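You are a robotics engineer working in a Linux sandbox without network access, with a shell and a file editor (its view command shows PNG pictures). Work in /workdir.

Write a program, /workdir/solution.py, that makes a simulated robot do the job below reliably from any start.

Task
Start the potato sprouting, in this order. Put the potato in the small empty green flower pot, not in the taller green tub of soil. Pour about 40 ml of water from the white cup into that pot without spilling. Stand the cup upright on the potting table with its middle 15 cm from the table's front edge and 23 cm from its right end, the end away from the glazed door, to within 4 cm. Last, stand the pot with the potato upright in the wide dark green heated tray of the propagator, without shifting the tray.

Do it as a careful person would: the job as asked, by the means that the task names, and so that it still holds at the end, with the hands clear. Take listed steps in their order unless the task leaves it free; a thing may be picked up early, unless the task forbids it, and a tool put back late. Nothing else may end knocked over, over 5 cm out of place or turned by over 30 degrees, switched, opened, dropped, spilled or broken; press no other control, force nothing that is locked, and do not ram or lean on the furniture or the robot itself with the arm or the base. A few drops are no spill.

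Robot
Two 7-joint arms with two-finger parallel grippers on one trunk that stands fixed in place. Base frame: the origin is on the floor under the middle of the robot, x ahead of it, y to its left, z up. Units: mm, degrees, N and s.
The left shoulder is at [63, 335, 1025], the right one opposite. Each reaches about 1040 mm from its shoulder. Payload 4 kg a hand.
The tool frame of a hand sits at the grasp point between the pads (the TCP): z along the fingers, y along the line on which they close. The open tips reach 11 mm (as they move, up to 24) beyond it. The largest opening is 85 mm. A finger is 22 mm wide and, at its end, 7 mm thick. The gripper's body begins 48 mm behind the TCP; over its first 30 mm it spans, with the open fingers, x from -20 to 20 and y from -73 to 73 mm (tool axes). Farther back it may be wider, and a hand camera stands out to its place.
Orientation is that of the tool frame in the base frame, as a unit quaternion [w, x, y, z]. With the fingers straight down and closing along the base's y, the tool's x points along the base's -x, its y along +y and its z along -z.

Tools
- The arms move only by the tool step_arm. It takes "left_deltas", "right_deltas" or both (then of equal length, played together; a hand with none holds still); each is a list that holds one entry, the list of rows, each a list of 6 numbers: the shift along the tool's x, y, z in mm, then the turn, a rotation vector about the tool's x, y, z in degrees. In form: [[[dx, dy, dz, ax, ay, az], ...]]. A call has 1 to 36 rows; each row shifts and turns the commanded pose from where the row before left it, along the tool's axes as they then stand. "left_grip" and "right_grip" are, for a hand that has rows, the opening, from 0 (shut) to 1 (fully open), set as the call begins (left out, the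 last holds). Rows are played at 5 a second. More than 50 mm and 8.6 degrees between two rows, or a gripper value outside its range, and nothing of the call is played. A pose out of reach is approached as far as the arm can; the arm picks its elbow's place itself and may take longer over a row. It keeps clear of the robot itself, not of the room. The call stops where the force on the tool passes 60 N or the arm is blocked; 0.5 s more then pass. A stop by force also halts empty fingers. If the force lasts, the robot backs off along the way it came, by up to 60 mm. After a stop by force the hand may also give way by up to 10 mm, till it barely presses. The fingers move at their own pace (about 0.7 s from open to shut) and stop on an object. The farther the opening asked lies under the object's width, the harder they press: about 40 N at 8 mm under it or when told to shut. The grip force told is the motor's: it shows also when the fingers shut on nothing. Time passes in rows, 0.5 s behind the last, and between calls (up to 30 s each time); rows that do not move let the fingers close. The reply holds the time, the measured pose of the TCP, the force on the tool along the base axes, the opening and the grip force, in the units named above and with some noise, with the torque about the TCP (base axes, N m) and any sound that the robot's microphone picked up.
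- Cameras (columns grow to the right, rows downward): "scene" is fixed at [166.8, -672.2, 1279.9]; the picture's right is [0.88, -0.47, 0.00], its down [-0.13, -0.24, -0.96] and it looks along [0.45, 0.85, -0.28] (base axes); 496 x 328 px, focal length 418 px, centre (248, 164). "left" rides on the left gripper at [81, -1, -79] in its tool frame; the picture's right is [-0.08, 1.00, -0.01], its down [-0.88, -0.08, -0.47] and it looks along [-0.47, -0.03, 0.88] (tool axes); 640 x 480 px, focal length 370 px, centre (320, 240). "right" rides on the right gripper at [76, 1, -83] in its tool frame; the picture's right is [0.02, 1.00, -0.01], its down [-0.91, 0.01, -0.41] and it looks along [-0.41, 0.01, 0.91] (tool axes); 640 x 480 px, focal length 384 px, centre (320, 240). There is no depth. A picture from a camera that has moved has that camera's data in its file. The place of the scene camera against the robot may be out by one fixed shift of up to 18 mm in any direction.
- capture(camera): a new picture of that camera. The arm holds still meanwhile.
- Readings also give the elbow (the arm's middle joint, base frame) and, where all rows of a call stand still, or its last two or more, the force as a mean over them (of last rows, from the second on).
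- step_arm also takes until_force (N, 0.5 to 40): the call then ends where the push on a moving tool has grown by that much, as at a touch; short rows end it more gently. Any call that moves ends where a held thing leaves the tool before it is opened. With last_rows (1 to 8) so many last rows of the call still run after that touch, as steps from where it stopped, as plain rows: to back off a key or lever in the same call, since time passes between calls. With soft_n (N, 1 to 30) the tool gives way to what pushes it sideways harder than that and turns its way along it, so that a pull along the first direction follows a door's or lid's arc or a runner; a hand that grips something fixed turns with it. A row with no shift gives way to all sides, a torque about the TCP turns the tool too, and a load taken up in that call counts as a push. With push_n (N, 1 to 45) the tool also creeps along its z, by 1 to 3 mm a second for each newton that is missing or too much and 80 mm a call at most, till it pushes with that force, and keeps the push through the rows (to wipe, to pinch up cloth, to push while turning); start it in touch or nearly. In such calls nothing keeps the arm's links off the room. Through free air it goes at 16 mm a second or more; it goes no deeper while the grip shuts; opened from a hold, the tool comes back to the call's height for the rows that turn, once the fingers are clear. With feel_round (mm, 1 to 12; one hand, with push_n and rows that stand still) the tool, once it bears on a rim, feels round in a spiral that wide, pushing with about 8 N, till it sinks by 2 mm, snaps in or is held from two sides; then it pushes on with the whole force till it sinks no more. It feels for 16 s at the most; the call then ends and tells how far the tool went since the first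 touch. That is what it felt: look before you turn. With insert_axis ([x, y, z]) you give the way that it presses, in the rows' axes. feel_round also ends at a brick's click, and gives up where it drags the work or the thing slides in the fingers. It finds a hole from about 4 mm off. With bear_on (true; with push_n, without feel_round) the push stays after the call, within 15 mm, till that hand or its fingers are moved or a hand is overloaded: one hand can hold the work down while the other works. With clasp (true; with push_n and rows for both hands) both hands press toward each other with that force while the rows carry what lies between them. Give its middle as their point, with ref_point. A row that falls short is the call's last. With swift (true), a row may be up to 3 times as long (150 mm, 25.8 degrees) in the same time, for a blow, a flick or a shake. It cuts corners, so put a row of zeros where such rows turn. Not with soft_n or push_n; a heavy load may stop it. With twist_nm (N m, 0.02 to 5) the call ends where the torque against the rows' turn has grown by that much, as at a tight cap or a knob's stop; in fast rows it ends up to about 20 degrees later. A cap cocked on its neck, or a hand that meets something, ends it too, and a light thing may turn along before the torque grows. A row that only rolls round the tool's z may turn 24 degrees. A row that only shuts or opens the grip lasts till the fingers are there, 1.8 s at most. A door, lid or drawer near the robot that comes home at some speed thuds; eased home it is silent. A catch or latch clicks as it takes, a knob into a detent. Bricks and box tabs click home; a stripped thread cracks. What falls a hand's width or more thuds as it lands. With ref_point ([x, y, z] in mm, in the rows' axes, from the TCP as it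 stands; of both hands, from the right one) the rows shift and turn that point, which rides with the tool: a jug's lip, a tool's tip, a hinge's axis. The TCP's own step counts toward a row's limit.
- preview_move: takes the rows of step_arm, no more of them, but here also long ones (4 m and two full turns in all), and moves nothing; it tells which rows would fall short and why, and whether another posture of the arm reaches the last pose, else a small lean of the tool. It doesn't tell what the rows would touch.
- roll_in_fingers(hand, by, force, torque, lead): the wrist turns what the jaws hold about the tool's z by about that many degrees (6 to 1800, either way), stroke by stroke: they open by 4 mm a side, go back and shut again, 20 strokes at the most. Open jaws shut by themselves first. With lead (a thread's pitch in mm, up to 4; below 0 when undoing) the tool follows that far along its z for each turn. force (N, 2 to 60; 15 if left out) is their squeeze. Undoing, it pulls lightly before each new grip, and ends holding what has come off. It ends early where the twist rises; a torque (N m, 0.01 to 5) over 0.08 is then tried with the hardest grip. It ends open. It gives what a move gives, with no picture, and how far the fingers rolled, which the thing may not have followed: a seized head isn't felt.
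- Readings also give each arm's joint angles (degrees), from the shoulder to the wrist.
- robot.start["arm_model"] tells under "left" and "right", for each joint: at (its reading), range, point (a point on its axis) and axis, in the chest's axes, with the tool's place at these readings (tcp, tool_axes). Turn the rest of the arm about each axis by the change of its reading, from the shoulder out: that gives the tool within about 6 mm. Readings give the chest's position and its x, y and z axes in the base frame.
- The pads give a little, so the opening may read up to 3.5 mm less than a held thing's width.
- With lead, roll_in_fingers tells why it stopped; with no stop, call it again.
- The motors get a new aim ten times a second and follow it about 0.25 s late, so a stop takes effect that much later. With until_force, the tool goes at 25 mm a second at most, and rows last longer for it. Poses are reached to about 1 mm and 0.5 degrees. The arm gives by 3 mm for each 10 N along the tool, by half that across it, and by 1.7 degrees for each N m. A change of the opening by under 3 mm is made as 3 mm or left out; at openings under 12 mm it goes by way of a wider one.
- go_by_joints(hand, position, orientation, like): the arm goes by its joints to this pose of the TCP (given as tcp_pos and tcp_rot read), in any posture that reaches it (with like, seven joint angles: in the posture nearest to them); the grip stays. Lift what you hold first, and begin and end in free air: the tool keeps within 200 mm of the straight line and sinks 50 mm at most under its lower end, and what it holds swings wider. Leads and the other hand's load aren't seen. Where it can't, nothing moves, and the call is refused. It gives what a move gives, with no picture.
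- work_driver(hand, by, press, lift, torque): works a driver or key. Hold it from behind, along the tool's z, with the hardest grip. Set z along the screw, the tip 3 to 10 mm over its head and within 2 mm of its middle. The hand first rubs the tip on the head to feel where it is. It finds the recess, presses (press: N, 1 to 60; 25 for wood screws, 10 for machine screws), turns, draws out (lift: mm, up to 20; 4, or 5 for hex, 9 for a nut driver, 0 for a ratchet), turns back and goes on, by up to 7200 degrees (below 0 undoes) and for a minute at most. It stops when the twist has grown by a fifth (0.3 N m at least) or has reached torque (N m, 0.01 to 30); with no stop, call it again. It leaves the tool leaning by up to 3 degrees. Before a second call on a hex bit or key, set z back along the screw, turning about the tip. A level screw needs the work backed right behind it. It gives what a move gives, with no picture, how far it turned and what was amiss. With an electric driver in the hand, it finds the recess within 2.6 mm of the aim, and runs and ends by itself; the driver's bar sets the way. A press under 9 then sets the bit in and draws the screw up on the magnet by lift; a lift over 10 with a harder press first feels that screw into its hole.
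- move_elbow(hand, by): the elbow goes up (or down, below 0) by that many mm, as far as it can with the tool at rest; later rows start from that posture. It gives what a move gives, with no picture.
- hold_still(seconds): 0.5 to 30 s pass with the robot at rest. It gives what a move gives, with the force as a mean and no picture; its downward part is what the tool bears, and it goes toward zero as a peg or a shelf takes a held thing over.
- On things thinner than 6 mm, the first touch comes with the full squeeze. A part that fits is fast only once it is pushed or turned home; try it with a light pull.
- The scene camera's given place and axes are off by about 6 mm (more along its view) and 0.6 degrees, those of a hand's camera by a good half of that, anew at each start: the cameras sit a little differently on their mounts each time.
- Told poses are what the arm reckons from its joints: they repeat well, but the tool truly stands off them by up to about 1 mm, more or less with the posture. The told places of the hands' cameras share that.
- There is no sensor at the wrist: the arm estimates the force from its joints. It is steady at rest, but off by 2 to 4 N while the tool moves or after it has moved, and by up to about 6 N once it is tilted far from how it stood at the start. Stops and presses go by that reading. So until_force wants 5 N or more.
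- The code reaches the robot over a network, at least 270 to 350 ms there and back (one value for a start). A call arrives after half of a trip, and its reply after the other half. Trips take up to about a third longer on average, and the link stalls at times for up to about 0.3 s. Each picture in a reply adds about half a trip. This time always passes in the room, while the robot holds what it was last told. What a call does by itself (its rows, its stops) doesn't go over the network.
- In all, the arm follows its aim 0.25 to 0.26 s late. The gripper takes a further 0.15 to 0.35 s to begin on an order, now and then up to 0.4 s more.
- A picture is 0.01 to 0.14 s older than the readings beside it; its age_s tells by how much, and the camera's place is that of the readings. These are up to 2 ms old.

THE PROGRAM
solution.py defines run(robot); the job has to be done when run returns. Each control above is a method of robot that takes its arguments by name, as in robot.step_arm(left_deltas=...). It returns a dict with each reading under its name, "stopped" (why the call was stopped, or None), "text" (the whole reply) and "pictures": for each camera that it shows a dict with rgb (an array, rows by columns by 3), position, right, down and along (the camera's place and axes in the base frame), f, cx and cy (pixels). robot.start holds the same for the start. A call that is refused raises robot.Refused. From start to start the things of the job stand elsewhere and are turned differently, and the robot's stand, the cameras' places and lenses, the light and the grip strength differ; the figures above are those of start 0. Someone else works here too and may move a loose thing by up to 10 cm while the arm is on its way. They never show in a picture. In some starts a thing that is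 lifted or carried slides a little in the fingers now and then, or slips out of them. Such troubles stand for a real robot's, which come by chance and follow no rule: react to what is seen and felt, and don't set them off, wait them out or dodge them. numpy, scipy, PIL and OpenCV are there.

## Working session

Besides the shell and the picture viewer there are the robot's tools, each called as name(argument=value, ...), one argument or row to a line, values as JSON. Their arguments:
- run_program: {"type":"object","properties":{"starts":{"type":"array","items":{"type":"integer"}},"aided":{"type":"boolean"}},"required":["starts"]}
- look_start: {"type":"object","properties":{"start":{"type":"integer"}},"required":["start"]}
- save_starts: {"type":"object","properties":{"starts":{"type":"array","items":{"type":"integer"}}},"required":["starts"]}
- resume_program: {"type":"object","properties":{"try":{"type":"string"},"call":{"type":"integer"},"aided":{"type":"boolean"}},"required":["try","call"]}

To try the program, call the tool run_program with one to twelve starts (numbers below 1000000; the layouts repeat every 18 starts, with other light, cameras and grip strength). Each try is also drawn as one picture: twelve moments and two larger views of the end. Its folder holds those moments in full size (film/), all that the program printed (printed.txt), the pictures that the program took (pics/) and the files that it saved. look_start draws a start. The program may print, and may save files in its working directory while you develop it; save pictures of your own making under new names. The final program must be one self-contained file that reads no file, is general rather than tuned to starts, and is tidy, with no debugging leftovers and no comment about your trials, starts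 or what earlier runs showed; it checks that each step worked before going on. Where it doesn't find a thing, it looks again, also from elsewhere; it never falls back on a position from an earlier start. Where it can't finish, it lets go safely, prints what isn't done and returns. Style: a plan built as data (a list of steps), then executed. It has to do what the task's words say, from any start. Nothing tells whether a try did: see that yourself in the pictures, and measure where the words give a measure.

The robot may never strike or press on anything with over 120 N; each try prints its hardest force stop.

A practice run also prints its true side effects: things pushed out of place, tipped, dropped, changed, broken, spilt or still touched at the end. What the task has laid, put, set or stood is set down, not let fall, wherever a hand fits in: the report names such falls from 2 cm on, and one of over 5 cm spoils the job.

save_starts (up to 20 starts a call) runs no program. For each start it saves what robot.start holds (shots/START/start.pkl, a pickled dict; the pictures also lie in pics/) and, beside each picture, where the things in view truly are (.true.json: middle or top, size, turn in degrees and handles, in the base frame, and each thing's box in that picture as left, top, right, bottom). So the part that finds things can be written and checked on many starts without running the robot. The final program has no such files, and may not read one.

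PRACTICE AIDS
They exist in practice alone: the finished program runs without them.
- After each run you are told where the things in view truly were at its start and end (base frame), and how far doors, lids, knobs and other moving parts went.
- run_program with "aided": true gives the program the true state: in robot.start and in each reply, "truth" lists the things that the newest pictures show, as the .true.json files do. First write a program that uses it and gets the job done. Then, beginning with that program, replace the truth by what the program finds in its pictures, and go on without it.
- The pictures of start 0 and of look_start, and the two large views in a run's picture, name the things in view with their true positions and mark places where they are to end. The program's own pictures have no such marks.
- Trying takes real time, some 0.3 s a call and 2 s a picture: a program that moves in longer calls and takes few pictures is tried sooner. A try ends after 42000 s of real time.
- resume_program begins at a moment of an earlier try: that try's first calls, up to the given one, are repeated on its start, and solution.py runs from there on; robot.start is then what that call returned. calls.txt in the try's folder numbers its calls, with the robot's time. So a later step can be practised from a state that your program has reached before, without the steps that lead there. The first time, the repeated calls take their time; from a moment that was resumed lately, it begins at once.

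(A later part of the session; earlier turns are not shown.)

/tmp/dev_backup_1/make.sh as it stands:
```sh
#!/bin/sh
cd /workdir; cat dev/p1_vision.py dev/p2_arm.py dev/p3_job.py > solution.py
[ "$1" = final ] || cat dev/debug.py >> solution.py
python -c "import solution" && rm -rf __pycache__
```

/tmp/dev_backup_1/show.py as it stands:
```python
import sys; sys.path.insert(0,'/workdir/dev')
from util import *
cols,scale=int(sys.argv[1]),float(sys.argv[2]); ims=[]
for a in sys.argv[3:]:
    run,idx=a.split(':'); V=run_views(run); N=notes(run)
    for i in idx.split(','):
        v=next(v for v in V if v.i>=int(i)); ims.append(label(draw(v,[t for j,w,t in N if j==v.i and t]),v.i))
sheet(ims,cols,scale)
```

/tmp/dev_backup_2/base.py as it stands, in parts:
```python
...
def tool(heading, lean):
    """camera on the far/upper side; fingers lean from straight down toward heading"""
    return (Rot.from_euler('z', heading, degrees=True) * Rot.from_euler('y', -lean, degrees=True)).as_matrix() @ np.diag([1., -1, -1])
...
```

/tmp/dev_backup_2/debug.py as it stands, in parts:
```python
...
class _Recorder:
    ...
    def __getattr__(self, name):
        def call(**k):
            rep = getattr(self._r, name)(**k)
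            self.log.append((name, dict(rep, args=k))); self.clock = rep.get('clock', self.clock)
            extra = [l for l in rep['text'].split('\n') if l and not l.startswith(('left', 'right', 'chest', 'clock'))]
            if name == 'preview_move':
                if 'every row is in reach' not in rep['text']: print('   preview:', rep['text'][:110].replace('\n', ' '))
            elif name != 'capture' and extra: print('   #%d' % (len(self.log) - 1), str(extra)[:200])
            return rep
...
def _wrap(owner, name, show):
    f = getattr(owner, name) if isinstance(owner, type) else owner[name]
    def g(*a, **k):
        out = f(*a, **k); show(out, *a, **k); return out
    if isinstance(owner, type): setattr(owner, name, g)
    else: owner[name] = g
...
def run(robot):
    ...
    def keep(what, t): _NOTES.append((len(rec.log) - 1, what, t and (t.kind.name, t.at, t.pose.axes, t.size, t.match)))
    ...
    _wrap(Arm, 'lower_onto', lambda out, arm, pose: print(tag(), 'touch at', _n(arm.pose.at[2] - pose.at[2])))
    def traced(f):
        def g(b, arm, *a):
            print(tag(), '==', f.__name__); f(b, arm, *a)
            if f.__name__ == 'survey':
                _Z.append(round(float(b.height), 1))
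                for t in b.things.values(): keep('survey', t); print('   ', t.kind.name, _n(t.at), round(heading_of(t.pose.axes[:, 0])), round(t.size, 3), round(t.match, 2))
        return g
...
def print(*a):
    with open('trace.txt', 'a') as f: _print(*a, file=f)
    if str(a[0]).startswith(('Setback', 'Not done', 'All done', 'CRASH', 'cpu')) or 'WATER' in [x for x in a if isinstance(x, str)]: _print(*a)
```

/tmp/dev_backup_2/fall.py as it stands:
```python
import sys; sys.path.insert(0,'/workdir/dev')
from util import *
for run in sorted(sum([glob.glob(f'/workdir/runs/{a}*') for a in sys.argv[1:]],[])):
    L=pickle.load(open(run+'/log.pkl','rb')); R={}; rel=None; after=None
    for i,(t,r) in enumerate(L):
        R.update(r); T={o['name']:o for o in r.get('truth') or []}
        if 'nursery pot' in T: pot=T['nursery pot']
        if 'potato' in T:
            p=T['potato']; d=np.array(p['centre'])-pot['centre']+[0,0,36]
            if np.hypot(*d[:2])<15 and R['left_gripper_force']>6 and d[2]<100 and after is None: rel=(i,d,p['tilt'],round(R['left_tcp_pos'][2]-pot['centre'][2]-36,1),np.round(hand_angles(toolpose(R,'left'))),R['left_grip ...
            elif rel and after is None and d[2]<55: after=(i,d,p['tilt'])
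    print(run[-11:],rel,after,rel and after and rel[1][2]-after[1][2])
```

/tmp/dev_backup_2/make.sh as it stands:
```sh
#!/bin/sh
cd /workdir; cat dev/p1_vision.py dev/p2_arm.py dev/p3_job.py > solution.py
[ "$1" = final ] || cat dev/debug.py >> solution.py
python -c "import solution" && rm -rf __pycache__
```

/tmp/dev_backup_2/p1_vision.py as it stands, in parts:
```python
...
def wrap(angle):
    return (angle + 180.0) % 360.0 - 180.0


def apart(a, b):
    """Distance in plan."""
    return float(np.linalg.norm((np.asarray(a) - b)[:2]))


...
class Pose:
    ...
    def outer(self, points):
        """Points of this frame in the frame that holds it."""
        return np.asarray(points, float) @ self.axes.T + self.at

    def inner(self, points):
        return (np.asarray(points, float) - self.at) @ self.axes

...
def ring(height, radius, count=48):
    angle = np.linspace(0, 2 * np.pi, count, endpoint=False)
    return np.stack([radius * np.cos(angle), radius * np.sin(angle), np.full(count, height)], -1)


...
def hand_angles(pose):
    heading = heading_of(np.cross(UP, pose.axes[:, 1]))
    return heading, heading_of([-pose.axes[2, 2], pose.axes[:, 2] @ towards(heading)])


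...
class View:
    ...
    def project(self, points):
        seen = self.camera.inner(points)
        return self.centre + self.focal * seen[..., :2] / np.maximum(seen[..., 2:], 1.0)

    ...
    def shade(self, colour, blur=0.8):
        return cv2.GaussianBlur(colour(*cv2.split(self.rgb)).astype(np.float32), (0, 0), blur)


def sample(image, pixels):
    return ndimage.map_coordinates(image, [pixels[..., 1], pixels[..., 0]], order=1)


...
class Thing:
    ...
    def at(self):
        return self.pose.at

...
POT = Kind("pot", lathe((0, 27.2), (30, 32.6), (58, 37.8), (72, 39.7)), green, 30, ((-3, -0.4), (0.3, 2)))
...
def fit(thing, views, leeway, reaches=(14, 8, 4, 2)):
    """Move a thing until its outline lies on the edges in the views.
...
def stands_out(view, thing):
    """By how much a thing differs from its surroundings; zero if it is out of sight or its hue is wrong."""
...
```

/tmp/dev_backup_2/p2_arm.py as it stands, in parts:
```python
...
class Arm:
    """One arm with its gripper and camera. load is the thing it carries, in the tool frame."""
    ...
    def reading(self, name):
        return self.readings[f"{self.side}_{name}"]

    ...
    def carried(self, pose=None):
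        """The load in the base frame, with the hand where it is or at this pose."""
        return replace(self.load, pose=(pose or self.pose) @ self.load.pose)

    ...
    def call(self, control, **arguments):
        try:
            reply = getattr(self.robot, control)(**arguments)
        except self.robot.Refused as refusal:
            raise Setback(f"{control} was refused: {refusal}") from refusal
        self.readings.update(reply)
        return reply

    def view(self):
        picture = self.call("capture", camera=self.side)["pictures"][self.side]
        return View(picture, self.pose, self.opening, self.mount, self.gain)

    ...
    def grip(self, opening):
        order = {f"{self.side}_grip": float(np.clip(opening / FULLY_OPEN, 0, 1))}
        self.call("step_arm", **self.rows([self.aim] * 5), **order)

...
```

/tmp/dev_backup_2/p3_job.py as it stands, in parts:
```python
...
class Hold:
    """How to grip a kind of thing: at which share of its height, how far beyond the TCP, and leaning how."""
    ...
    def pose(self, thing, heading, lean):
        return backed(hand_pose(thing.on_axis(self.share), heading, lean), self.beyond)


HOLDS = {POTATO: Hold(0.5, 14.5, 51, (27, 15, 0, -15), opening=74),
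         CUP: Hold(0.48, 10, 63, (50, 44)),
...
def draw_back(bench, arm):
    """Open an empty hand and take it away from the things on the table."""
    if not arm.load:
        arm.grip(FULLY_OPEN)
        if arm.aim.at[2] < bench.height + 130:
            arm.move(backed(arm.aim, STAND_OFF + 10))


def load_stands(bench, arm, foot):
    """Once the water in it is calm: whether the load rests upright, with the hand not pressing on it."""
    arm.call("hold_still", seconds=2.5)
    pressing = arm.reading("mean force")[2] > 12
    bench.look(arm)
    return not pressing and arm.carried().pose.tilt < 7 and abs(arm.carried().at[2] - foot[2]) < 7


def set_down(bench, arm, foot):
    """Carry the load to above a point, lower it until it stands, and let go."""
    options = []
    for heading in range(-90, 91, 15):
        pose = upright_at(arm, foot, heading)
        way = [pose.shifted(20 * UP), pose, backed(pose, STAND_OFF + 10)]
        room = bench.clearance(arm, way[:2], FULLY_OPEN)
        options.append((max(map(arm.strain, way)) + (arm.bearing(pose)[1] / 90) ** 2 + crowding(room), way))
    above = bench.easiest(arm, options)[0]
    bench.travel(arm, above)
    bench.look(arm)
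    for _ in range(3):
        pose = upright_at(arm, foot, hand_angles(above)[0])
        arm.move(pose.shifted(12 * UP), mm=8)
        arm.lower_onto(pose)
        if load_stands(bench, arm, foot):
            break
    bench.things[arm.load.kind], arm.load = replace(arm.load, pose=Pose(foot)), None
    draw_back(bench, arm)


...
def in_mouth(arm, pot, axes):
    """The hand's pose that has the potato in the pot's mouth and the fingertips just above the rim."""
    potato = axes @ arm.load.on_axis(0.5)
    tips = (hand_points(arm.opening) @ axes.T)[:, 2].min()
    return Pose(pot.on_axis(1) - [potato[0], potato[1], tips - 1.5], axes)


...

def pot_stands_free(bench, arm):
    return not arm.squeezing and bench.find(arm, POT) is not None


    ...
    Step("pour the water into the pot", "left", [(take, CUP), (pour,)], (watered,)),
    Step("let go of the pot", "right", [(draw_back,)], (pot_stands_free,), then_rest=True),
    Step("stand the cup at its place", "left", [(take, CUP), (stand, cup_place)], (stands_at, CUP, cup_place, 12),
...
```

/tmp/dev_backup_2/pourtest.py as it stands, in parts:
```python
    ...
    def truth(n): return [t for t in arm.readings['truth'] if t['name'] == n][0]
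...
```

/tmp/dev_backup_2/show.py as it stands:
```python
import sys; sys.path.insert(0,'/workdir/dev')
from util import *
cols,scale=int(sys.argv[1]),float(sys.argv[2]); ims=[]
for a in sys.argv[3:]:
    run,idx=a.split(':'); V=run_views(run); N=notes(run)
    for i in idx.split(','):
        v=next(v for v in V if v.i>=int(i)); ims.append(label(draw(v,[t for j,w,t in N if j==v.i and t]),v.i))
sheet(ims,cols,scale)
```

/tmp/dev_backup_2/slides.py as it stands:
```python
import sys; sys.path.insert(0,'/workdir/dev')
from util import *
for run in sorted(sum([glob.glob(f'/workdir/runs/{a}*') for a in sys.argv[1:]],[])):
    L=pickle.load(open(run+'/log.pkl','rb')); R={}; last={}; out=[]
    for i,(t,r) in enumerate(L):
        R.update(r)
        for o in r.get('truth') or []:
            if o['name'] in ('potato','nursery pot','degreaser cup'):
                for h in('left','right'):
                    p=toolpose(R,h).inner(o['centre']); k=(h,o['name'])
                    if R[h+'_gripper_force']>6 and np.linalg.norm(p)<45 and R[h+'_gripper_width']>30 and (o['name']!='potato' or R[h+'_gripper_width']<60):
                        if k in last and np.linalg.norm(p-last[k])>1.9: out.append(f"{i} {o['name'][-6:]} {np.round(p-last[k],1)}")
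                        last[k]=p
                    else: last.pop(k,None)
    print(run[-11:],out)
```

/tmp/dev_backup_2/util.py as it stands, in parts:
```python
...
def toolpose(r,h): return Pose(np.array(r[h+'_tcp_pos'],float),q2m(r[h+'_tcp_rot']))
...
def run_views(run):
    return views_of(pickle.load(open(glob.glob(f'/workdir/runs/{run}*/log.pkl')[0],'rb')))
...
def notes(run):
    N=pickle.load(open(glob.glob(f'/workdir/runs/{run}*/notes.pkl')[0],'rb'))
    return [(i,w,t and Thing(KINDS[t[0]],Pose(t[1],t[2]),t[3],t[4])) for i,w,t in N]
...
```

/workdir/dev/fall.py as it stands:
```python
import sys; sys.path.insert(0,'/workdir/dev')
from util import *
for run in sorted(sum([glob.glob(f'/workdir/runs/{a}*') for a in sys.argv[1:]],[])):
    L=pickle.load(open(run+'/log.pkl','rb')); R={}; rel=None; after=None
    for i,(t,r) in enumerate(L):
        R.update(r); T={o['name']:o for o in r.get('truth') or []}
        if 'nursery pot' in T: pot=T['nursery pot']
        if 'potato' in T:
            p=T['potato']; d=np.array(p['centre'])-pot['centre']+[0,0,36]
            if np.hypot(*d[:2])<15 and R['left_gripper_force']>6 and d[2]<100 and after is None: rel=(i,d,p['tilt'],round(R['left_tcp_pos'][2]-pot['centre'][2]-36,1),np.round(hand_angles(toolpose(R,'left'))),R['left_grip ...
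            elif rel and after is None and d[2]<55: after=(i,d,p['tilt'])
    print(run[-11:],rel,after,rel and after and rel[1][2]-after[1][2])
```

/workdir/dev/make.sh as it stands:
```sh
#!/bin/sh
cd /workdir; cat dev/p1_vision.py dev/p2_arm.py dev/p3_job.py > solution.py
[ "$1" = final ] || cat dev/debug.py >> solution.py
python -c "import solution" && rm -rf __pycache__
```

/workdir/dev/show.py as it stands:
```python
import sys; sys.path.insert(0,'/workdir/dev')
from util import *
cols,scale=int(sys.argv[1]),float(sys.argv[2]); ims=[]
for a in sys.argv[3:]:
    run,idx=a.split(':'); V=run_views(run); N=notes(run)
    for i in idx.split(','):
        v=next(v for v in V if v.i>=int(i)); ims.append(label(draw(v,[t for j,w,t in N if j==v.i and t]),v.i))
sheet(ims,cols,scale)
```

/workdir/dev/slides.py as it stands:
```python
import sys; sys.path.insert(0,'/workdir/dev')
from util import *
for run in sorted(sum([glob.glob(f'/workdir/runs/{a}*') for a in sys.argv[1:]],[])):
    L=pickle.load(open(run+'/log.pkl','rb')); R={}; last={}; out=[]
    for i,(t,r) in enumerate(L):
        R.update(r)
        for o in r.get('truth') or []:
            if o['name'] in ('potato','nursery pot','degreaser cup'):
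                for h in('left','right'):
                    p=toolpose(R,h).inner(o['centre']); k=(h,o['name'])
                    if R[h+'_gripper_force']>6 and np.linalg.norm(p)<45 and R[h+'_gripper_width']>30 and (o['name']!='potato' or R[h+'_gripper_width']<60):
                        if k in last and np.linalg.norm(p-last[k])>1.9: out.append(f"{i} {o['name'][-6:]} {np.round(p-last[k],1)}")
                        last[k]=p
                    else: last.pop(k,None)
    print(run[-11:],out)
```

```bash
cd /workdir; cp -r dev /tmp/dev_backup_2; cat > dev/x_head.py <<'E'

import time, pickle
def calibrate(v): return Pose(np.zeros(3)), 1.0
class X:
    def __init__(s, robot):
        s.robot=robot; rd=dict(robot.start); p=next(iter(robot.start['pictures'].values()))
        robot.start['pictures'].setdefault('left',p); robot.start['pictures'].setdefault('right',p)
        s.l,s.r=Arm(robot,'left',rd),Arm(robot,'right',rd); s.l.other,s.r.other=s.r,s.l; s.rd=rd; s.t=time.time(); s.c=rd['clock']
    def T(s,n): return next((o for o in s.rd.get('truth') or [] if o['name']==n),None)
    def say(s,w):
        f=lambda o:o and (list(map(int,o['centre'])),int(o['yaw']),o['tilt'])
        print(w,'t%.1f'%s.rd['clock'],'real/sim %.1f'%((time.time()-s.t)/max(s.rd['clock']-s.c,.01)),f(s.T('nursery pot')),f(s.T('potato')),np.round(s.r.reading('force'),1).tolist(),s.r.opening)
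        s.t=time.time(); s.c=s.rd['clock']
E
cat > dev/x1.py <<'E'
def run(robot):
    x=X(robot); r=x.r
    for i in range(6): r.call('hold_still',seconds=1.5); x.say('held')
    r.grip(85); x.say('open')
    for i in range(8): r.call('hold_still',seconds=1.0); x.say('free')
E
cat > dev/x.sh <<'E'
cd /workdir; cat dev/p1_vision.py dev/p2_arm.py dev/p3_job.py dev/x_head.py dev/$1.py > solution.py; python -B -c "import solution"
E
sh dev/x.sh x1
```

```text
(no output)
```

resume_program(
  try="035_start15",
  call=75,
  aided=true,
)

```text
start 15: the program ran to its end; ended at 179 s after 15 calls; force stops 0; side effects: degreaser cup is still touched; picture: runs/036_start15/film.png
truly, at the start (base frame, mm): potato middle [510.0, 255.0, 926.0], turned 11.0 degrees; nursery pot middle [463.0, 93.0, 938.0], turned 133.0 degrees; degreaser cup middle [496.0, -62.0, 937.0], turned 90.0 degrees; potting table top top [480.0, 51.0, 902.0], turned -88.0 degrees; propagator tray top [720.0, 58.0, 906.0], turned -88.0 degrees; grow light switch middle [680.0, -73.0, 1244.0], turned to -14.0 degrees (shut -14.0, open 14.0); clay pot middle [513.0, 428.0, 956.0], turned -120.0 degrees; propagator heat dial middle [595.0, 154.0, 928.0], turned to 0.0 degrees (shut 0.0, open 180.0); heated propagator middle [730.0, 58.0, 1080.0], turned -88.0 degrees; tub of potting soil middle [719.0, 435.0, 962.0], turned -128.0 degrees
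truly, at the end (base frame, mm): potato middle [460.0, 96.0, 933.0], turned -51.0 degrees; nursery pot middle [462.0, 96.0, 938.0], turned 135.0 degrees; degreaser cup middle [408.0, 178.0, 1035.0], turned 34.0 degrees; propagator tray top [720.0, 58.0, 906.0], turned -88.0 degrees; propagator heat dial middle [595.0, 154.0, 928.0], turned to 0.0 degrees (shut 0.0, open 180.0); clay pot middle [513.0, 428.0, 956.0], turned -120.0 degrees; heated propagator middle [730.0, 58.0, 1080.0], turned -88.0 degrees; grow light switch middle [680.0, -73.0, 1244.0], turned to -14.0 degrees (shut -14.0, open 14.0); tub of potting soil middle [719.0, 435.0, 962.0], turned -128.0 degrees
truly, parts that move: grow light switch turns from -14 (shut) to 14 (open) degrees: -14 at the start, -14 to -14 on the way, -14 at the end; propagator heat dial turns from 0 (shut) to 180 (open) degrees: 0 at the start, 0 to 0 on the way, 0 at the end; key safe door turns from 0 (shut) to 110 (open) degrees: 0 at the start, 0 to 0 on the way, 0 at the end
held t149.3 real/sim 28.4 ([462, 96, 938], 135, 0) ([461, 96, 935], -52, 43) [0.2, -3.0, 4.3] 73.2
held t151.7 real/sim 22.1 ([462, 96, 938], 135, 0) ([461, 96, 933], -55, 48) [0.3, -3.0, 4.2] 73.2
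held t154.1 real/sim 2.7 ([462, 96, 938], 135, 0) ([461, 96, 933], -55, 48) [0.1, -3.1, 4.4] 73.2
held t156.4 real/sim 3.1 ([462, 96, 938], 135, 0) ([461, 96, 933], -55, 48) [0.1, -3.0, 4.1] 73.2
held t158.8 real/sim 2.7 ([462, 96, 938], 135, 0) ([461, 96, 933], -55, 48) [0.1, -3.1, 4.2] 73.2
held t161.1 real/sim 2.4 ([462, 96, 938], 135, 0) ([461, 96, 933], -55, 48) [0.2, -3.0, 4.1] 73.2
open t163.4 real/sim 2.0 ([462, 96, 938], 135, 0) ([460, 96, 933], -51, 45) [1.1, -1.2, 0.4] 85.0
free t165.2 real/sim 2.2 ([462, 96, 938], 135, 0) ([460, 96, 933], -51, 45) [1.1, -1.3, 0.4] 85.0
free t167.1 real/sim 1.6 ([462, 96, 938], 135, 0) ([460, 96, 933], -51, 45) [1.0, -1.3, 0.4] 85.0
free t168.9 real/sim 1.8 ([462, 96, 938], 135, 0) ([460, 96, 933], -51, 45) [1.0, -1.3, 0.4] 85.0
free t170.8 real/sim 1.7 ([462, 96, 938], 135, 0) ([460, 96, 933], -51, 45) [1.1, -1.3, 0.3] 85.0
free t172.8 real/sim 1.8 ([462, 96, 938], 135, 0) ([460, 96, 933], -51, 45) [1.2, -1.3, 0.3] 85.0
free t174.7 real/sim 2.3 ([462, 96, 938], 135, 0) ([460, 96, 933], -51, 45) [1.0, -1.3, 0.3] 85.0
free t176.5 real/sim 1.8 ([462, 96, 938], 135, 0) ([460, 96, 933], -51, 45) [1.1, -1.2, 0.1] 85.0
free t178.4 real/sim 1.7 ([462, 96, 938], 135, 0) ([460, 96, 933], -51, 45) [1.1, -1.4, 0.2] 85.0
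```

```bash
cd /workdir; sed -i 's/POTATO: Hold(0.5, 14.5, 51,/POTATO: Hold(0.5, 25, 51,/' dev/p3_job.py; sh dev/make.sh; echo 'del PLAN[4:]' >> solution.py
```

```text
(no output)
```

run_program(
  starts=[13,14,1,3,7,11],
  aided=true,
)

```text
start 13: the program ran to its end; ended at 68 s after 38 calls; force stops 0; side effects: none; picture: runs/037_start13/film.png
truly, at the start (base frame, mm): potato middle [553.0, 304.0, 915.0], turned -16.0 degrees; nursery pot middle [521.0, 78.0, 927.0], turned 105.0 degrees; degreaser cup middle [523.0, -78.0, 927.0], turned -90.0 degrees; potting table top top [523.0, 42.0, 892.0], turned -90.0 degrees; propagator tray top [763.0, 42.0, 895.0], turned -90.0 degrees; grow light switch middle [720.0, -88.0, 1234.0], turned to -14.0 degrees (shut -14.0, open 14.0); clay pot middle [561.0, 429.0, 945.0], turned -148.0 degrees; propagator heat dial middle [641.0, 142.0, 917.0], turned to 0.0 degrees (shut 0.0, open 180.0)
truly, at the end (base frame, mm): potato middle [518.0, 82.0, 922.0], turned -83.0 degrees; nursery pot middle [519.0, 81.0, 927.0], turned 103.0 degrees; degreaser cup middle [523.0, -78.0, 927.0], turned -90.0 degrees; potting table top top [523.0, 42.0, 892.0], turned -90.0 degrees; propagator tray top [763.0, 42.0, 895.0], turned -90.0 degrees; propagator heat dial middle [641.0, 142.0, 917.0], turned to 0.0 degrees (shut 0.0, open 180.0); heated propagator middle [773.0, 42.0, 1069.0], turned -90.0 degrees; grow light switch middle [720.0, -88.0, 1234.0], turned to -14.0 degrees (shut -14.0, open 14.0); clay pot middle [561.0, 429.0, 945.0], turned -148.0 degrees; garden rag middle [762.0, -334.0, 893.0], its own corners [[673.0, -292.0, 892.0], [673.0, -293.0, 894.0], [851.0, -297.0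, 894.0], [852.0, -295.0, 892.0]], 57% lying open; tub of potting soil middle [775.0, 429.0, 952.0], turned -57.0 degrees
truly, parts that move: grow light switch turns from -14 (shut) to 14 (open) degrees: -14 at the start, -14 to -14 on the way, -14 at the end; propagator heat dial turns from 0 (shut) to 180 (open) degrees: 0 at the start, 0 to 0 on the way, 0 at the end; key safe door turns from 0 (shut) to 110 (open) degrees: 0 at the start, 0 to 0 on the way, 0 at the end
cpu 6 #38 t66 water [] z [890.7]

start 14: the program ran to its end; ended at 173 s after 116 calls; force stops 0; side effects: none; picture: runs/037_start14/film.png
truly, at the start (base frame, mm): potato middle [452.0, 319.0, 918.0], turned 164.0 degrees; nursery pot middle [510.0, 91.0, 930.0], turned -86.0 degrees; degreaser cup middle [519.0, -58.0, 929.0], turned -86.0 degrees; potting table top top [511.0, 61.0, 894.0], turned -86.0 degrees; propagator tray top [751.0, 77.0, 898.0], turned -86.0 degrees; grow light switch middle [716.0, -56.0, 1236.0], turned to -14.0 degrees (shut -14.0, open 14.0); clay pot middle [508.0, 442.0, 948.0], turned -53.0 degrees; propagator heat dial middle [623.0, 169.0, 920.0], turned to 0.0 degrees (shut 0.0, open 180.0)
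truly, at the end (base frame, mm): potato middle [506.0, 92.0, 931.0], turned 143.0 degrees; nursery pot middle [509.0, 90.0, 930.0], turned -88.0 degrees; degreaser cup middle [519.0, -58.0, 929.0], turned -86.0 degrees; potting table top top [511.0, 61.0, 894.0], turned -86.0 degrees; propagator tray top [751.0, 77.0, 898.0], turned -86.0 degrees; propagator heat dial middle [623.0, 169.0, 920.0], turned to 0.0 degrees (shut 0.0, open 180.0); heated propagator middle [761.0, 77.0, 1072.0], turned -86.0 degrees; grow light switch middle [716.0, -56.0, 1236.0], turned to -14.0 degrees (shut -14.0, open 14.0); clay pot middle [508.0, 442.0, 948.0], turned -53.0 degrees; tub of potting soil middle [742.0, 450.0, 954.0], turned -126.0 degrees
truly, parts that move: grow light switch turns from -14 (shut) to 14 (open) degrees: -14 at the start, -14 to -14 on the way, -14 at the end; propagator heat dial turns from 0 (shut) to 180 (open) degrees: 0 at the start, 0 to 0 on the way, 0 at the end
Setback: the potato slipped out of the fingers.
Setback: the potato slipped out of the fingers.
Setback: the potato slipped out of the fingers.
Setback: the potato slipped out of the fingers.
cpu 10 #116 t172 water [] z [892.4]

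start 1: the program ran to its end; ended at 93 s after 52 calls; force stops 0; side effects: none; picture: runs/037_start1/film.png
truly, at the start (base frame, mm): potato middle [514.0, 216.0, 924.0], turned 77.0 degrees; nursery pot middle [460.0, 93.0, 936.0], turned 21.0 degrees; degreaser cup middle [505.0, -65.0, 936.0], turned -55.0 degrees; potting table top top [474.0, 53.0, 900.0], turned -86.0 degrees; propagator tray top [713.0, 68.0, 904.0], turned -86.0 degrees; propagator heat dial middle [585.0, 160.0, 926.0], turned to 0.0 degrees (shut 0.0, open 180.0); clay pot middle [489.0, 442.0, 954.0], turned -75.0 degrees; heated propagator middle [723.0, 68.0, 1078.0], turned -86.0 degrees
truly, at the end (base frame, mm): potato middle [455.0, 93.0, 932.0], turned 146.0 degrees; nursery pot middle [458.0, 93.0, 936.0], turned 11.0 degrees; degreaser cup middle [505.0, -65.0, 936.0], turned -55.0 degrees; propagator tray top [713.0, 68.0, 904.0], turned -86.0 degrees; propagator heat dial middle [585.0, 160.0, 926.0], turned to 0.0 degrees (shut 0.0, open 180.0); heated propagator middle [723.0, 68.0, 1078.0], turned -86.0 degrees; clay pot middle [489.0, 442.0, 954.0], turned -75.0 degrees; garden rag middle [737.0, -307.0, 902.0], its own corners [[644.0, -271.0, 901.0], [645.0, -272.0, 903.0], [822.0, -264.0, 903.0], [823.0, -262.0, 901.0]], 57% lying open; tub of potting soil middle [705.0, 446.0, 961.0], turned -60.0 degrees
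truly, parts that move: propagator heat dial turns from 0 (shut) to 180 (open) degrees: 0 at the start, 0 to 0 on the way, 0 at the end; key safe door turns from 0 (shut) to 110 (open) degrees: 0 at the start, 0 to 0 on the way, 0 at the end
Setback: the fingers did not get hold of the potato.
cpu 6 #52 t92 water [] z [901.5]

start 3: the program ran to its end; ended at 68 s after 38 calls; force stops 0; side effects: none; picture: runs/037_start3/film.png
truly, at the start (base frame, mm): potato middle [594.0, 256.0, 923.0], turned 26.0 degrees; nursery pot middle [528.0, 70.0, 936.0], turned -92.0 degrees; degreaser cup middle [523.0, -89.0, 935.0], turned -160.0 degrees; potting table top top [527.0, 40.0, 900.0], turned -92.0 degrees; propagator tray top [767.0, 32.0, 904.0], turned -92.0 degrees; grow light switch middle [720.0, -96.0, 1242.0], turned to -14.0 degrees (shut -14.0, open 14.0); propagator heat dial middle [648.0, 136.0, 926.0], turned to 0.0 degrees (shut 0.0, open 180.0); clay pot middle [569.0, 412.0, 954.0], turned -117.0 degrees
truly, at the end (base frame, mm): potato middle [529.0, 74.0, 931.0], turned -90.0 degrees; nursery pot middle [528.0, 73.0, 936.0], turned -92.0 degrees; degreaser cup middle [523.0, -89.0, 935.0], turned -160.0 degrees; potting table top top [527.0, 40.0, 900.0], turned -92.0 degrees; propagator tray top [767.0, 32.0, 904.0], turned -92.0 degrees; propagator heat dial middle [648.0, 136.0, 926.0], turned to 0.0 degrees (shut 0.0, open 180.0); heated propagator middle [777.0, 32.0, 1077.0], turned -92.0 degrees; clay pot middle [569.0, 412.0, 954.0], turned -117.0 degrees; grow light switch middle [720.0, -96.0, 1242.0], turned to -14.0 degrees (shut -14.0, open 14.0); garden rag middle [755.0, -343.0, 901.0], its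 own corners [[667.0, -299.0, 901.0], [667.0, -300.0, 902.0], [845.0, -309.0, 902.0], [845.0, -307.0, 901.0]], 57% lying open
truly, parts that move: grow light switch turns from -14 (shut) to 14 (open) degrees: -14 at the start, -14 to -14 on the way, -14 at the end; propagator heat dial turns from 0 (shut) to 180 (open) degrees: 0 at the start, 0 to 0 on the way, 0 at the end
cpu 6 #38 t67 water [] z [897.7]

start 7: the program ran to its end; ended at 63 s after 38 calls; force stops 0; side effects: none; picture: runs/037_start7/film.png
truly, at the start (base frame, mm): potato middle [443.0, 206.0, 924.0], turned -25.0 degrees; nursery pot middle [449.0, 77.0, 937.0], turned -94.0 degrees; degreaser cup middle [425.0, -69.0, 936.0], turned 129.0 degrees; potting table top top [446.0, 47.0, 901.0], turned -94.0 degrees; propagator tray top [686.0, 29.0, 905.0], turned -94.0 degrees; grow light switch middle [632.0, -97.0, 1243.0], turned to -14.0 degrees (shut -14.0, open 14.0); propagator heat dial middle [572.0, 138.0, 927.0], turned to 0.0 degrees (shut 0.0, open 180.0); heated propagator middle [696.0, 28.0, 1078.0], turned -94.0 degrees; clay pot middle [494.0, 421.0, 955.0], turned -81.0 degrees
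truly, at the end (base frame, mm): potato middle [449.0, 77.0, 935.0], turned -19.0 degrees; nursery pot middle [451.0, 76.0, 937.0], turned -97.0 degrees; degreaser cup middle [425.0, -69.0, 936.0], turned 129.0 degrees; potting table top top [446.0, 47.0, 901.0], turned -94.0 degrees; propagator tray top [686.0, 29.0, 905.0], turned -94.0 degrees; propagator heat dial middle [572.0, 138.0, 927.0], turned to 0.0 degrees (shut 0.0, open 180.0); heated propagator middle [696.0, 28.0, 1078.0], turned -94.0 degrees; grow light switch middle [632.0, -97.0, 1243.0], turned to -14.0 degrees (shut -14.0, open 14.0); clay pot middle [494.0, 421.0, 955.0], turned -81.0 degrees; chervil drawer middle [731.0, -674.0, 1246.0], slid to 0.0 (shut 0.0, open 115.0); cress drawer middle [731.0, -674.0, 1174.0], slid to 0.0 (shut 0.0, open 115.0); garden rag middle [657.0, -345.0, 902.0], its own corners [[570.0, -297.0, 902.0], [571.0, -298.0, 903.0], [747.0, -315.0, 903.0], [748.0, -313.0, 902.0]], 57% lying open; poppy drawer middle [731.0, -674.0, 1318.0], slid to 0.0 (shut 0.0, open 115.0); heated propagator plug middle [831.0, -283.0, 1081.0], turned -94.0 degrees; tub of potting soil middle [726.0, 408.0, 961.0], turned -89.0 degrees
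truly, parts that move: grow light switch turns from -14 (shut) to 14 (open) degrees: -14 at the start, -14 to -14 on the way, -14 at the end; propagator heat dial turns from 0 (shut) to 180 (open) degrees: 0 at the start, 0 to 0 on the way, 0 at the end; chervil drawer slides from 0 (shut) to 115 (open) mm: 0 at the start, 0 to 0 on the way, 0 at the end; cress drawer slides from 0 (shut) to 115 (open) mm: 0 at the start, 0 to 0 on the way, 0 at the end; poppy drawer slides from 0 (shut) to 115 (open) mm: 0 at the start, 0 to 0 on the way, 0 at the end
cpu 6 #38 t62 water [] z [901.3]

start 11: the program ran to its end; ended at 148 s after 94 calls; force stops 0; side effects: none; picture: runs/037_start11/film.png
truly, at the start (base frame, mm): potato middle [417.0, 239.0, 913.0], turned 162.0 degrees; nursery pot middle [480.0, 70.0, 926.0], turned 89.0 degrees; degreaser cup middle [496.0, -104.0, 925.0], turned -157.0 degrees; potting table top top [470.0, 36.0, 890.0], turned -92.0 degrees; propagator tray top [710.0, 26.0, 894.0], turned -92.0 degrees; grow light switch middle [661.0, -102.0, 1232.0], turned to -14.0 degrees (shut -14.0, open 14.0); propagator heat dial middle [592.0, 131.0, 916.0], turned to 0.0 degrees (shut 0.0, open 180.0); heated propagator middle [720.0, 25.0, 1067.0], turned -92.0 degrees; clay pot middle [508.0, 422.0, 944.0], turned -64.0 degrees
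truly, at the end (base frame, mm): potato middle [418.0, 235.0, 913.0], turned -175.0 degrees; nursery pot middle [480.0, 70.0, 926.0], turned 89.0 degrees; degreaser cup middle [496.0, -104.0, 925.0], turned -157.0 degrees; potting table top top [470.0, 36.0, 890.0], turned -92.0 degrees; propagator tray top [710.0, 26.0, 894.0], turned -92.0 degrees; clay pot middle [508.0, 422.0, 944.0], turned -64.0 degrees; key safe door middle [814.0, 399.0, 1293.0], turned to 0.0 degrees (shut 0.0, open 110.0); grow light switch middle [661.0, -102.0, 1232.0], turned to -14.0 degrees (shut -14.0, open 14.0); tub of potting soil middle [758.0, 400.0, 950.0], turned -67.0 degrees; garden rag middle [694.0, -349.0, 891.0], its own corners [[606.0, -304.0, 891.0], [606.0, -305.0, 893.0], [783.0, -316.0, 893.0], [784.0, -314.0, 891.0]], 57% lying open; chervil drawer middle [780.0, -675.0, 1235.0], slid to 0.0 (shut 0.0, open 115.0); cress drawer middle [780.0, -675.0, 1163.0], slid to 0.0 (shut 0.0, open 115.0); poppy drawer middle [780.0, -675.0, 1307.0], slid to 0.0 (shut 0.0, open 115.0); propagator heat dial middle [592.0, 131.0, 916.0], turned to 0.0 degrees (shut 0.0, open 180.0); heated propagator plug middle [866.0, -281.0, 1070.0], turned -92.0 degrees
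truly, parts that move: grow light switch turns from -14 (shut) to 14 (open) degrees: -14 at the start, -14 to -14 on the way, -14 at the end; propagator heat dial turns from 0 (shut) to 180 (open) degrees: 0 at the start, 0 to 0 on the way, 0 at the end; chervil drawer slides from 0 (shut) to 115 (open) mm: 0 at the start, 0 to 0 on the way, 0 at the end; cress drawer slides from 0 (shut) to 115 (open) mm: 0 at the start, 0 to 0 on the way, 0 at the end; poppy drawer slides from 0 (shut) to 115 (open) mm: 0 at the start, 0 to 0 on the way, 0 at the end; key safe door turns from 0 (shut) to 110 (open) degrees: 0 at the start, 0 to 0 on the way, 0 at the end
Setback: the fingers did not get hold of the potato.
Setback: the potato slipped out of the fingers.
Setback: the potato slipped out of the fingers.
Setback: the potato slipped out of the fingers.
Setback: the fingers did not get hold of the potato.
Not done: put the potato in the pot
cpu 7 #94 t148 water [] z [889.5]
```

```bash
cd /workdir; python dev/fall.py 037; python dev/slides.py 037; sh dev/make.sh final
```

```text
/037_start1 (46, array([ 1.,  1., 70.]), 22, 24.0, array([-30.,  -5.]), 50.8) (47, array([-3.,  0., 32.]), 41) 38.0
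037_start11 None None None
037_start13 (32, array([ 1.,  0., 69.]), 27, 23.2, array([-30.,   0.]), 52.4) (33, array([-1.,  1., 31.]), 44) 38.0
037_start14 (110, array([-2.,  1., 67.]), 145, 21.5, array([-30.,   0.]), 49.3) (111, array([-3.,  2., 37.]), 142) 30.0
/037_start3 (32, array([ 2., -1., 68.]), 25, 22.1, array([-30.,   0.]), 50.3) (33, array([ 1.,  1., 31.]), 73) 37.0
/037_start7 (32, array([ 1.,  0., 69.]), 18, 24.2, array([-30.,  -5.]), 49.6) (33, array([-2.,  1., 34.]), 53) 35.0
/037_start1 []
037_start11 []
037_start13 []
037_start14 []
/037_start3 []
/037_start7 []
```

```bash
cd /workdir; cat > dev/grips.py <<'E'
import sys; sys.path.insert(0,'/workdir/dev')
from util import *
np.set_printoptions(precision=1)
for run in sorted(sum([glob.glob(f'/workdir/runs/{a}*') for a in sys.argv[1:]],[])):
    L=pickle.load(open(run+'/log.pkl','rb')); R={}; S=[]
    for i,(t,r) in enumerate(L):
        R.update(r); o=next((o for o in r.get('truth') or [] if o['name']=='potato'),None); S.append((toolpose(R,'left'),o,R['left_gripper_width'],R['left_gripper_force']))
    for i,(t,r) in enumerate(L):
        g=r.get('args',{}).get('left_grip')
        if g and g<0.58 and S[i-1][2]>65 and S[i-1][1]:
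            P,o,_,_=S[i-1]; h,l=hand_angles(P)
            print(run[-11:],i,'yaw-h %4d tilt %3d lean %3d'%(wrap(o['yaw']-h),o['tilt'],round(l)),P.inner(o['centre']),'|',*[f"{S[j][1] and S[j][0].inner(S[j][1]['centre'])} w{S[j][2]} f{S[j][3]:.0f}" for j in (i,i+2) if j<len(S)])
E
python dev/grips.py 034 035 037; python dev/show.py 3 0.6 037_start11:18,22,24 037_start13:18,22,24
```

```text
/034_start5 29 yaw-h  -20 tilt  15 lean  27 [ 2.2  0.1 12.6] | [ 2.8  0.4 13.1] w53.9 f26 [ 1.8  0.3 12.9] w53.9 f25
/034_start8 17 yaw-h -175 tilt   3 lean  27 [-0.2  0.9 14.8] | [-1.   0.8 15. ] w52.8 f21 [-0.7  0.6 14.9] w52.8 f21
/034_start9 17 yaw-h  178 tilt   3 lean  27 [-3.1 -0.1 18.9] | [-3.   0.2 19. ] w52.0 f23 [-3.3  0.1 19.5] w52.0 f24
035_start10 23 yaw-h -145 tilt   3 lean  27 [-2.2  1.3 14.2] | [-2.   0.6 15. ] w54.7 f20 [-1.9 -0.2 15.3] w54.7 f19
035_start11 23 yaw-h  178 tilt   3 lean  15 [ 0.2 -0.1 15. ] | [-0.   0.  15.4] w52.9 f34 [ 0.3  0.3 15. ] w52.9 f34
035_start12 23 yaw-h  -27 tilt   3 lean  27 [-0.1  0.3 14.8] | [-0.1  0.1 15.2] w52.8 f20 [ 0.4 -0.3 15.2] w52.8 f19
035_start12 43 yaw-h   19 tilt 142 lean  27 [-1.4  0.1 12. ] | [-1.4 -1.2 12.7] w55.2 f24 [-1.8 -0.8 13.2] w55.2 f24
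035_start13 23 yaw-h  -47 tilt   3 lean  27 [ 1.4  1.  14.1] | [ 1.1  0.8 14.8] w55.7 f21 [ 1.3  1.3 15. ] w55.7 f20
035_start14 23 yaw-h  165 tilt   3 lean  15 [ 0.5  0.7 13.7] | [ 1.3  0.6 14.4] w53.1 f40 [ 0.6  1.  14.3] w53.1 f39
035_start15 23 yaw-h   -8 tilt   3 lean  27 [ 0.2 -0.5 14.7] | [-0.3  0.3 15.5] w53.2 f21 [-0.4  0.4 15.2] w53.2 f21
035_start16 23 yaw-h   14 tilt   3 lean   0 [-0.5 -1.  13.6] | [-0.3 -0.7 14.3] w52.0 f27 [ 0.1 -0.7 15.3] w52.0 f26
035_start17 23 yaw-h    1 tilt   3 lean  27 [ 2.5  0.2 14.6] | [ 2.   0.1 15.5] w52.8 f37 [ 1.8 -0.5 16.3] w52.8 f37
/037_start1 23 yaw-h  170 tilt   3 lean  15 [-1.1 -1.1 27.1] | [ 0.   0.6 29.2] w48.0 f6 [  0.2   0.1 116. ] w85.2 f0
/037_start1 37 yaw-h  170 tilt   3 lean  15 [-1.2 -0.7 25.6] | [-1.2 -0.6 25.8] w50.8 f19 [-1.1  0.4 26.6] w50.8 f19
037_start11 23 yaw-h  177 tilt   3 lean  15 [-0.4  0.6 25.9] | [ 0.1  1.3 28.5] w45.5 f3 [  0.3   1.3 116.5] w85.1 f0
037_start11 37 yaw-h -173 tilt   3 lean  15 [-0.2  0.6 25.9] | [-0.7  1.4 26.9] w46.5 f6 [-3.3  1.4 38.9] w44.4 f0
037_start11 53 yaw-h  178 tilt   3 lean  15 [-0.6  0.6 25.5] | [-0.7  0.8 26.1] w48.8 f16 [-3.2  1.6 35.2] w43.2 f0
037_start11 69 yaw-h -175 tilt   3 lean  15 [-0.6  0.2 25.3] | [-1.1  0.8 25.2] w47.1 f10 [-4.6  1.  40.4] w43.9 f0
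037_start11 85 yaw-h -179 tilt   3 lean  15 [-0.3  0.4 25.2] | [-0.2  1.5 27.6] w46.0 f6 [ -0.9   1.9 115.4] w84.9 f0
037_start13 23 yaw-h  -34 tilt   3 lean  27 [ 0.8 -0.2 25.4] | [ 0.7  0.3 25.9] w52.4 f22 [ 0.4 -0.2 26.3] w52.4 f22
037_start14 23 yaw-h  165 tilt   3 lean  15 [ 0.3  0.9 24. ] | [ 1.   0.7 25. ] w51.5 f31 [ 0.6  0.9 25.8] w51.5 f31
037_start14 45 yaw-h -178 tilt  49 lean  15 [ 1.1  1.  23.1] | [-0.1  0.7 22.4] w50.4 f40 [ 21.7 -23.   48.7] w39.7 f0
037_start14 64 yaw-h  164 tilt  15 lean  15 [ 0.5  0.5 23.9] | [ 1.2  0.6 24.9] w51.5 f23 [ 1.   1.  25.3] w51.5 f24
037_start14 85 yaw-h -173 tilt 152 lean  27 [-0.7  0.2 26.9] | [-0.7  1.6 29.3] w46.1 f8 [-8.7  1.1 40.2] w43.5 f0
037_start14 101 yaw-h -172 tilt 152 lean  27 [-0.3  0.4 26. ] | [-0.6  0.6 26.4] w49.3 f23 [-1.1  0.6 27.4] w49.3 f23
/037_start3 23 yaw-h   -4 tilt   3 lean  27 [ 0.1  0.9 25.3] | [ 0.   0.9 25.8] w50.3 f16 [-0.2  0.5 25.4] w50.3 f16
/037_start7 23 yaw-h    0 tilt   3 lean  15 [-0.1  0.1 27.1] | [ 0.2  0.4 27.6] w49.6 f22 [ 0.8  0.2 27.2] w49.6 f22
```

View /tmp/m.png

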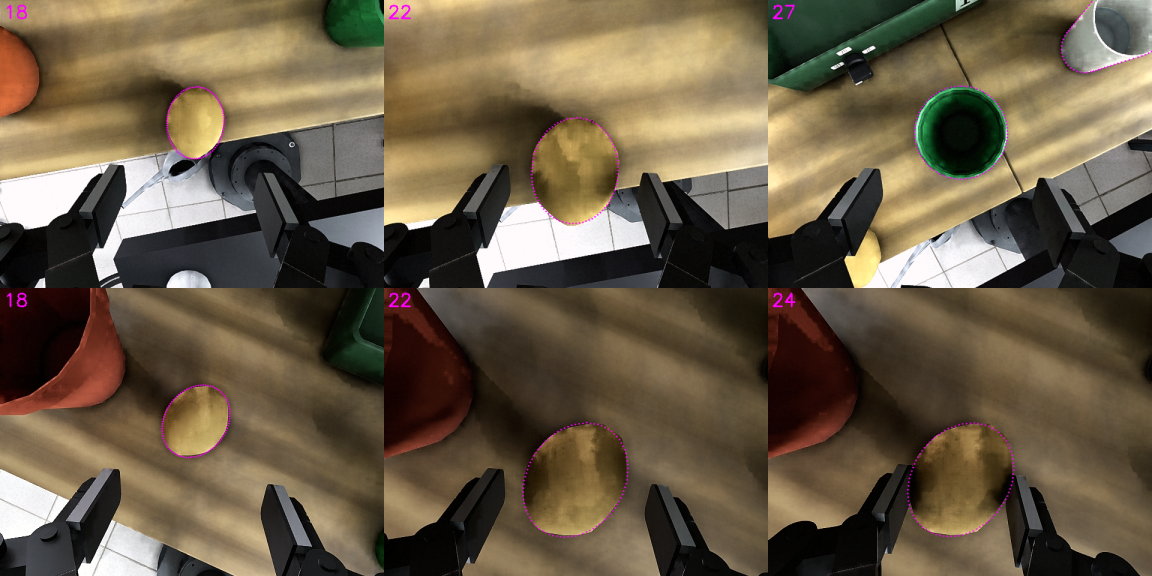

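```bash
cd /workdir; python - <<'E'
s=open('dev/p3_job.py').read()
def rep(a,b):
    global s
    assert a in s,a; s=s.replace(a,b)
rep('POTATO: Hold(0.5, 25, 51,','POTATO: Hold(0.5, 20, 51,')
rep('tips - 1.5]','tips - 0.5]')
rep('''def load_stands(bench, arm, foot):
    """Once the water in it is calm: whether the load rests upright, with the hand not pressing on it."""
    arm.call("hold_still", seconds=2.5)
''','''def let_settle(arm, vessel):
    """Keep hold of a vessel until what is in it has stopped sloshing, which could walk it off its place."""
    views = [arm.view()]
    for _ in range(25):
        arm.call("hold_still", seconds=3.0)
        views.append(arm.view())
        if len(views) > 7 and all(stirring(view, views[-1], vessel) < 1e9 for view in views[-3:-1]):
            return


def load_stands(bench, arm, foot):
    """Whether the load rests upright, with the hand not pressing on it."""
    arm.call("hold_still", seconds=0.5)
''')
rep('''            break
    bench.things[arm.load.kind]''','''            break
    let_settle(arm, arm.carried())
    bench.things[arm.load.kind]''')
rep('''def pot_stands_free(''','''def let_go(bench, arm):
    let_settle(arm, bench.things[POT])
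    draw_back(bench, arm)


def pot_stands_free(''')
rep('[(draw_back,)], (pot_stands_free,)','[(let_go,)], (pot_stands_free,)')
open('dev/p3_job.py','w').write(s)
s=open('dev/p1_vision.py').read()
s+='''

def stirring(before, after, vessel):
    """How much two views from the same place differ inside a vessel's mouth."""
    mouth = np.vstack([ring(vessel.height, share * vessel.radius, 200) for share in np.linspace(0.05, 0.85, 50)])
    first, second = (sample(view.shade(lambda r, g, b: np.log(r + g + b + 60), 2.0),
                            view.project(vessel.pose.outer(mouth))) for view in (before, after))
    return float(np.std(second - first))
'''
open('dev/p1_vision.py','w').write(s)
s=open('dev/debug.py').read()
rep("            rep = getattr(self._r, name)(**k)\n","            t0 = time.time(); rep = getattr(self._r, name)(**k); rep['real'] = time.time() - t0\n")
rep("    def traced(f):","    _wrap(globals(), 'let_settle', lambda out, arm, v: keep('settle', v))\n    def traced(f):")
open('dev/debug.py','w').write(s)
E
python dev/show.py 3 0.66 035_start16:57,59,61 035_start15:62,64,78
```

```text
(no output)
```

View /tmp/m.png

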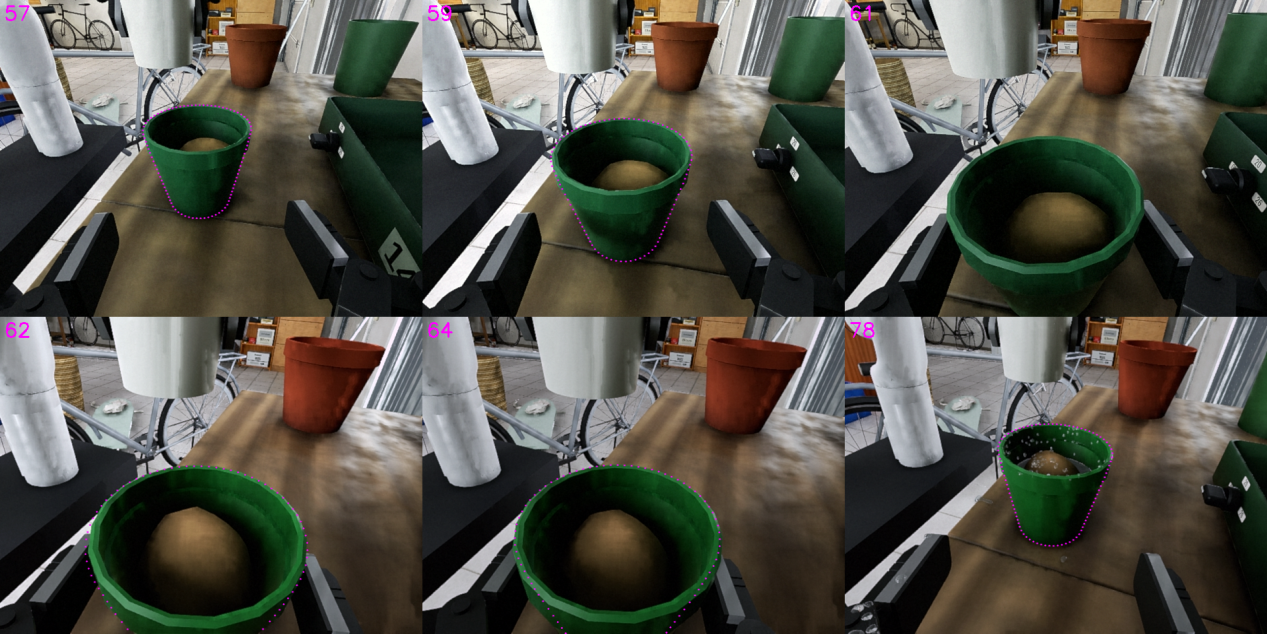

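```bash
cd /workdir; cat > /tmp/g.py <<'E'
import sys; sys.path.insert(0,'/workdir/dev')
from util import *
import collections
F={'g-r':(green,.03),'log30':(lambda r,g,b:80*np.log((g+30)/(r+30)),.03),'log60':(lambda r,g,b:120*np.log((g+60)/(r+60)),.03),'log60fix':(lambda r,g,b:120*np.log((g+60)/(r+60)),0)}
res=collections.defaultdict(list)
for run in sorted(glob.glob('/workdir/runs/03[45]*')):
    run=run.split('/')[-1]; V=run_views(run); N=notes(run)
    idx={i for i,w,t in N if w=='notice' and t and t.kind is POT}|({61} if run=='035_start16' else set())
    z=[t for i,w,t in N if w=='survey'][0].at[2]
    if run=='034_start9': z=895
    for v in V:
        if v.i in idx and 'nursery pot' in v.truth:
            c=np.array(v.truth['nursery pot']['centre']); tray=c[0]>650
            cat='tray' if tray else 'level' if hand_angles(v.tool)[1]>70 else 'far' if v.tool.at[2]>1150 else 'near'+v.hand
            for n,(f,lw) in F.items():
                POT.colour=f; t=fit(Thing(POT,Pose(np.r_[c[:2]+[2,-2],z+4*tray]),1.0 if lw else 1.008),[v],[30,30,0,0,0,0,lw])
                res[cat,n].append((t.match,stands_out(v,t),apart(t.at,c),t.size))
for k in sorted(res):
    a=np.array(res[k]); print(k,len(a),'match',np.sort(a[:,0])[:3],'contrast',np.sort(a[:,1])[:3],'err',a[:,2].mean().round(2),a[:,2].max().round(1),'size',np.median(a[:,3]).round(3))
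E
python /tmp/g.py
```

```text
('far', 'g-r') 14 match [0.97 1.   1.  ] contrast [52.3  59.02 63.41] err 1.72 4.1 size 1.01
('far', 'log30') 14 match [0.84 0.86 0.86] contrast [37.86 38.63 40.44] err 1.83 3.9 size 1.007
('far', 'log60') 14 match [0.92 0.92 0.94] contrast [45.74 48.7  49.51] err 1.73 4.0 size 1.009
('far', 'log60fix') 14 match [0.89 0.9  0.92] contrast [45.85 48.68 51.15] err 1.74 4.0 size 1.008
('level', 'g-r') 58 match [0.71 0.74 0.75] contrast [11.92 12.64 13.05] err 1.37 4.1 size 1.01
('level', 'log30') 58 match [0.71 0.76 0.77] contrast [16.42 22.13 22.24] err 1.43 3.5 size 1.008
('level', 'log60') 58 match [0.71 0.77 0.77] contrast [16.21 19.44 20.  ] err 1.4 3.4 size 1.009
('level', 'log60fix') 58 match [0.67 0.69 0.73] contrast [17.12 20.38 20.71] err 1.33 3.2 size 1.008
('nearleft', 'g-r') 57 match [0.47 0.51 0.51] contrast [-2.89  0.    0.  ] err 1.05 2.6 size 1.005
('nearleft', 'log30') 57 match [0.47 0.5  0.51] contrast [-3.68  0.    0.  ] err 1.16 2.9 size 1.003
('nearleft', 'log60') 57 match [0.47 0.51 0.51] contrast [-4.1  -0.64  0.  ] err 1.1 2.7 size 1.004
('nearleft', 'log60fix') 57 match [0.47 0.49 0.51] contrast [-3.98 -0.51  0.  ] err 1.04 2.6 size 1.008
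('nearright', 'g-r') 45 match [0.87 0.88 0.89] contrast [34.02 34.29 39.7 ] err 1.02 2.5 size 1.004
('nearright', 'log30') 45 match [0.83 0.88 0.88] contrast [35.73 36.37 37.45] err 1.04 2.8 size 1.003
('nearright', 'log60') 45 match [0.87 0.9  0.91] contrast [37.35 37.53 38.62] err 1.04 2.7 size 1.003
('nearright', 'log60fix') 45 match [0.57 0.63 0.63] contrast [ 4.34 10.61 24.11] err 1.07 2.7 size 1.008
('tray', 'g-r') 11 match [0.99 1.   1.  ] contrast [31.53 33.15 34.22] err 1.24 3.0 size 1.009
('tray', 'log30') 11 match [0.82 0.84 0.86] contrast [12.26 14.79 16.85] err 1.42 3.1 size 1.021
('tray', 'log60') 11 match [0.82 0.91 0.91] contrast [20.55 22.5  25.53] err 1.4 3.0 size 1.018
('tray', 'log60fix') 11 match [0.73 0.77 0.77] contrast [15.09 16.18 18.83] err 1.32 3.1 size 1.008
```

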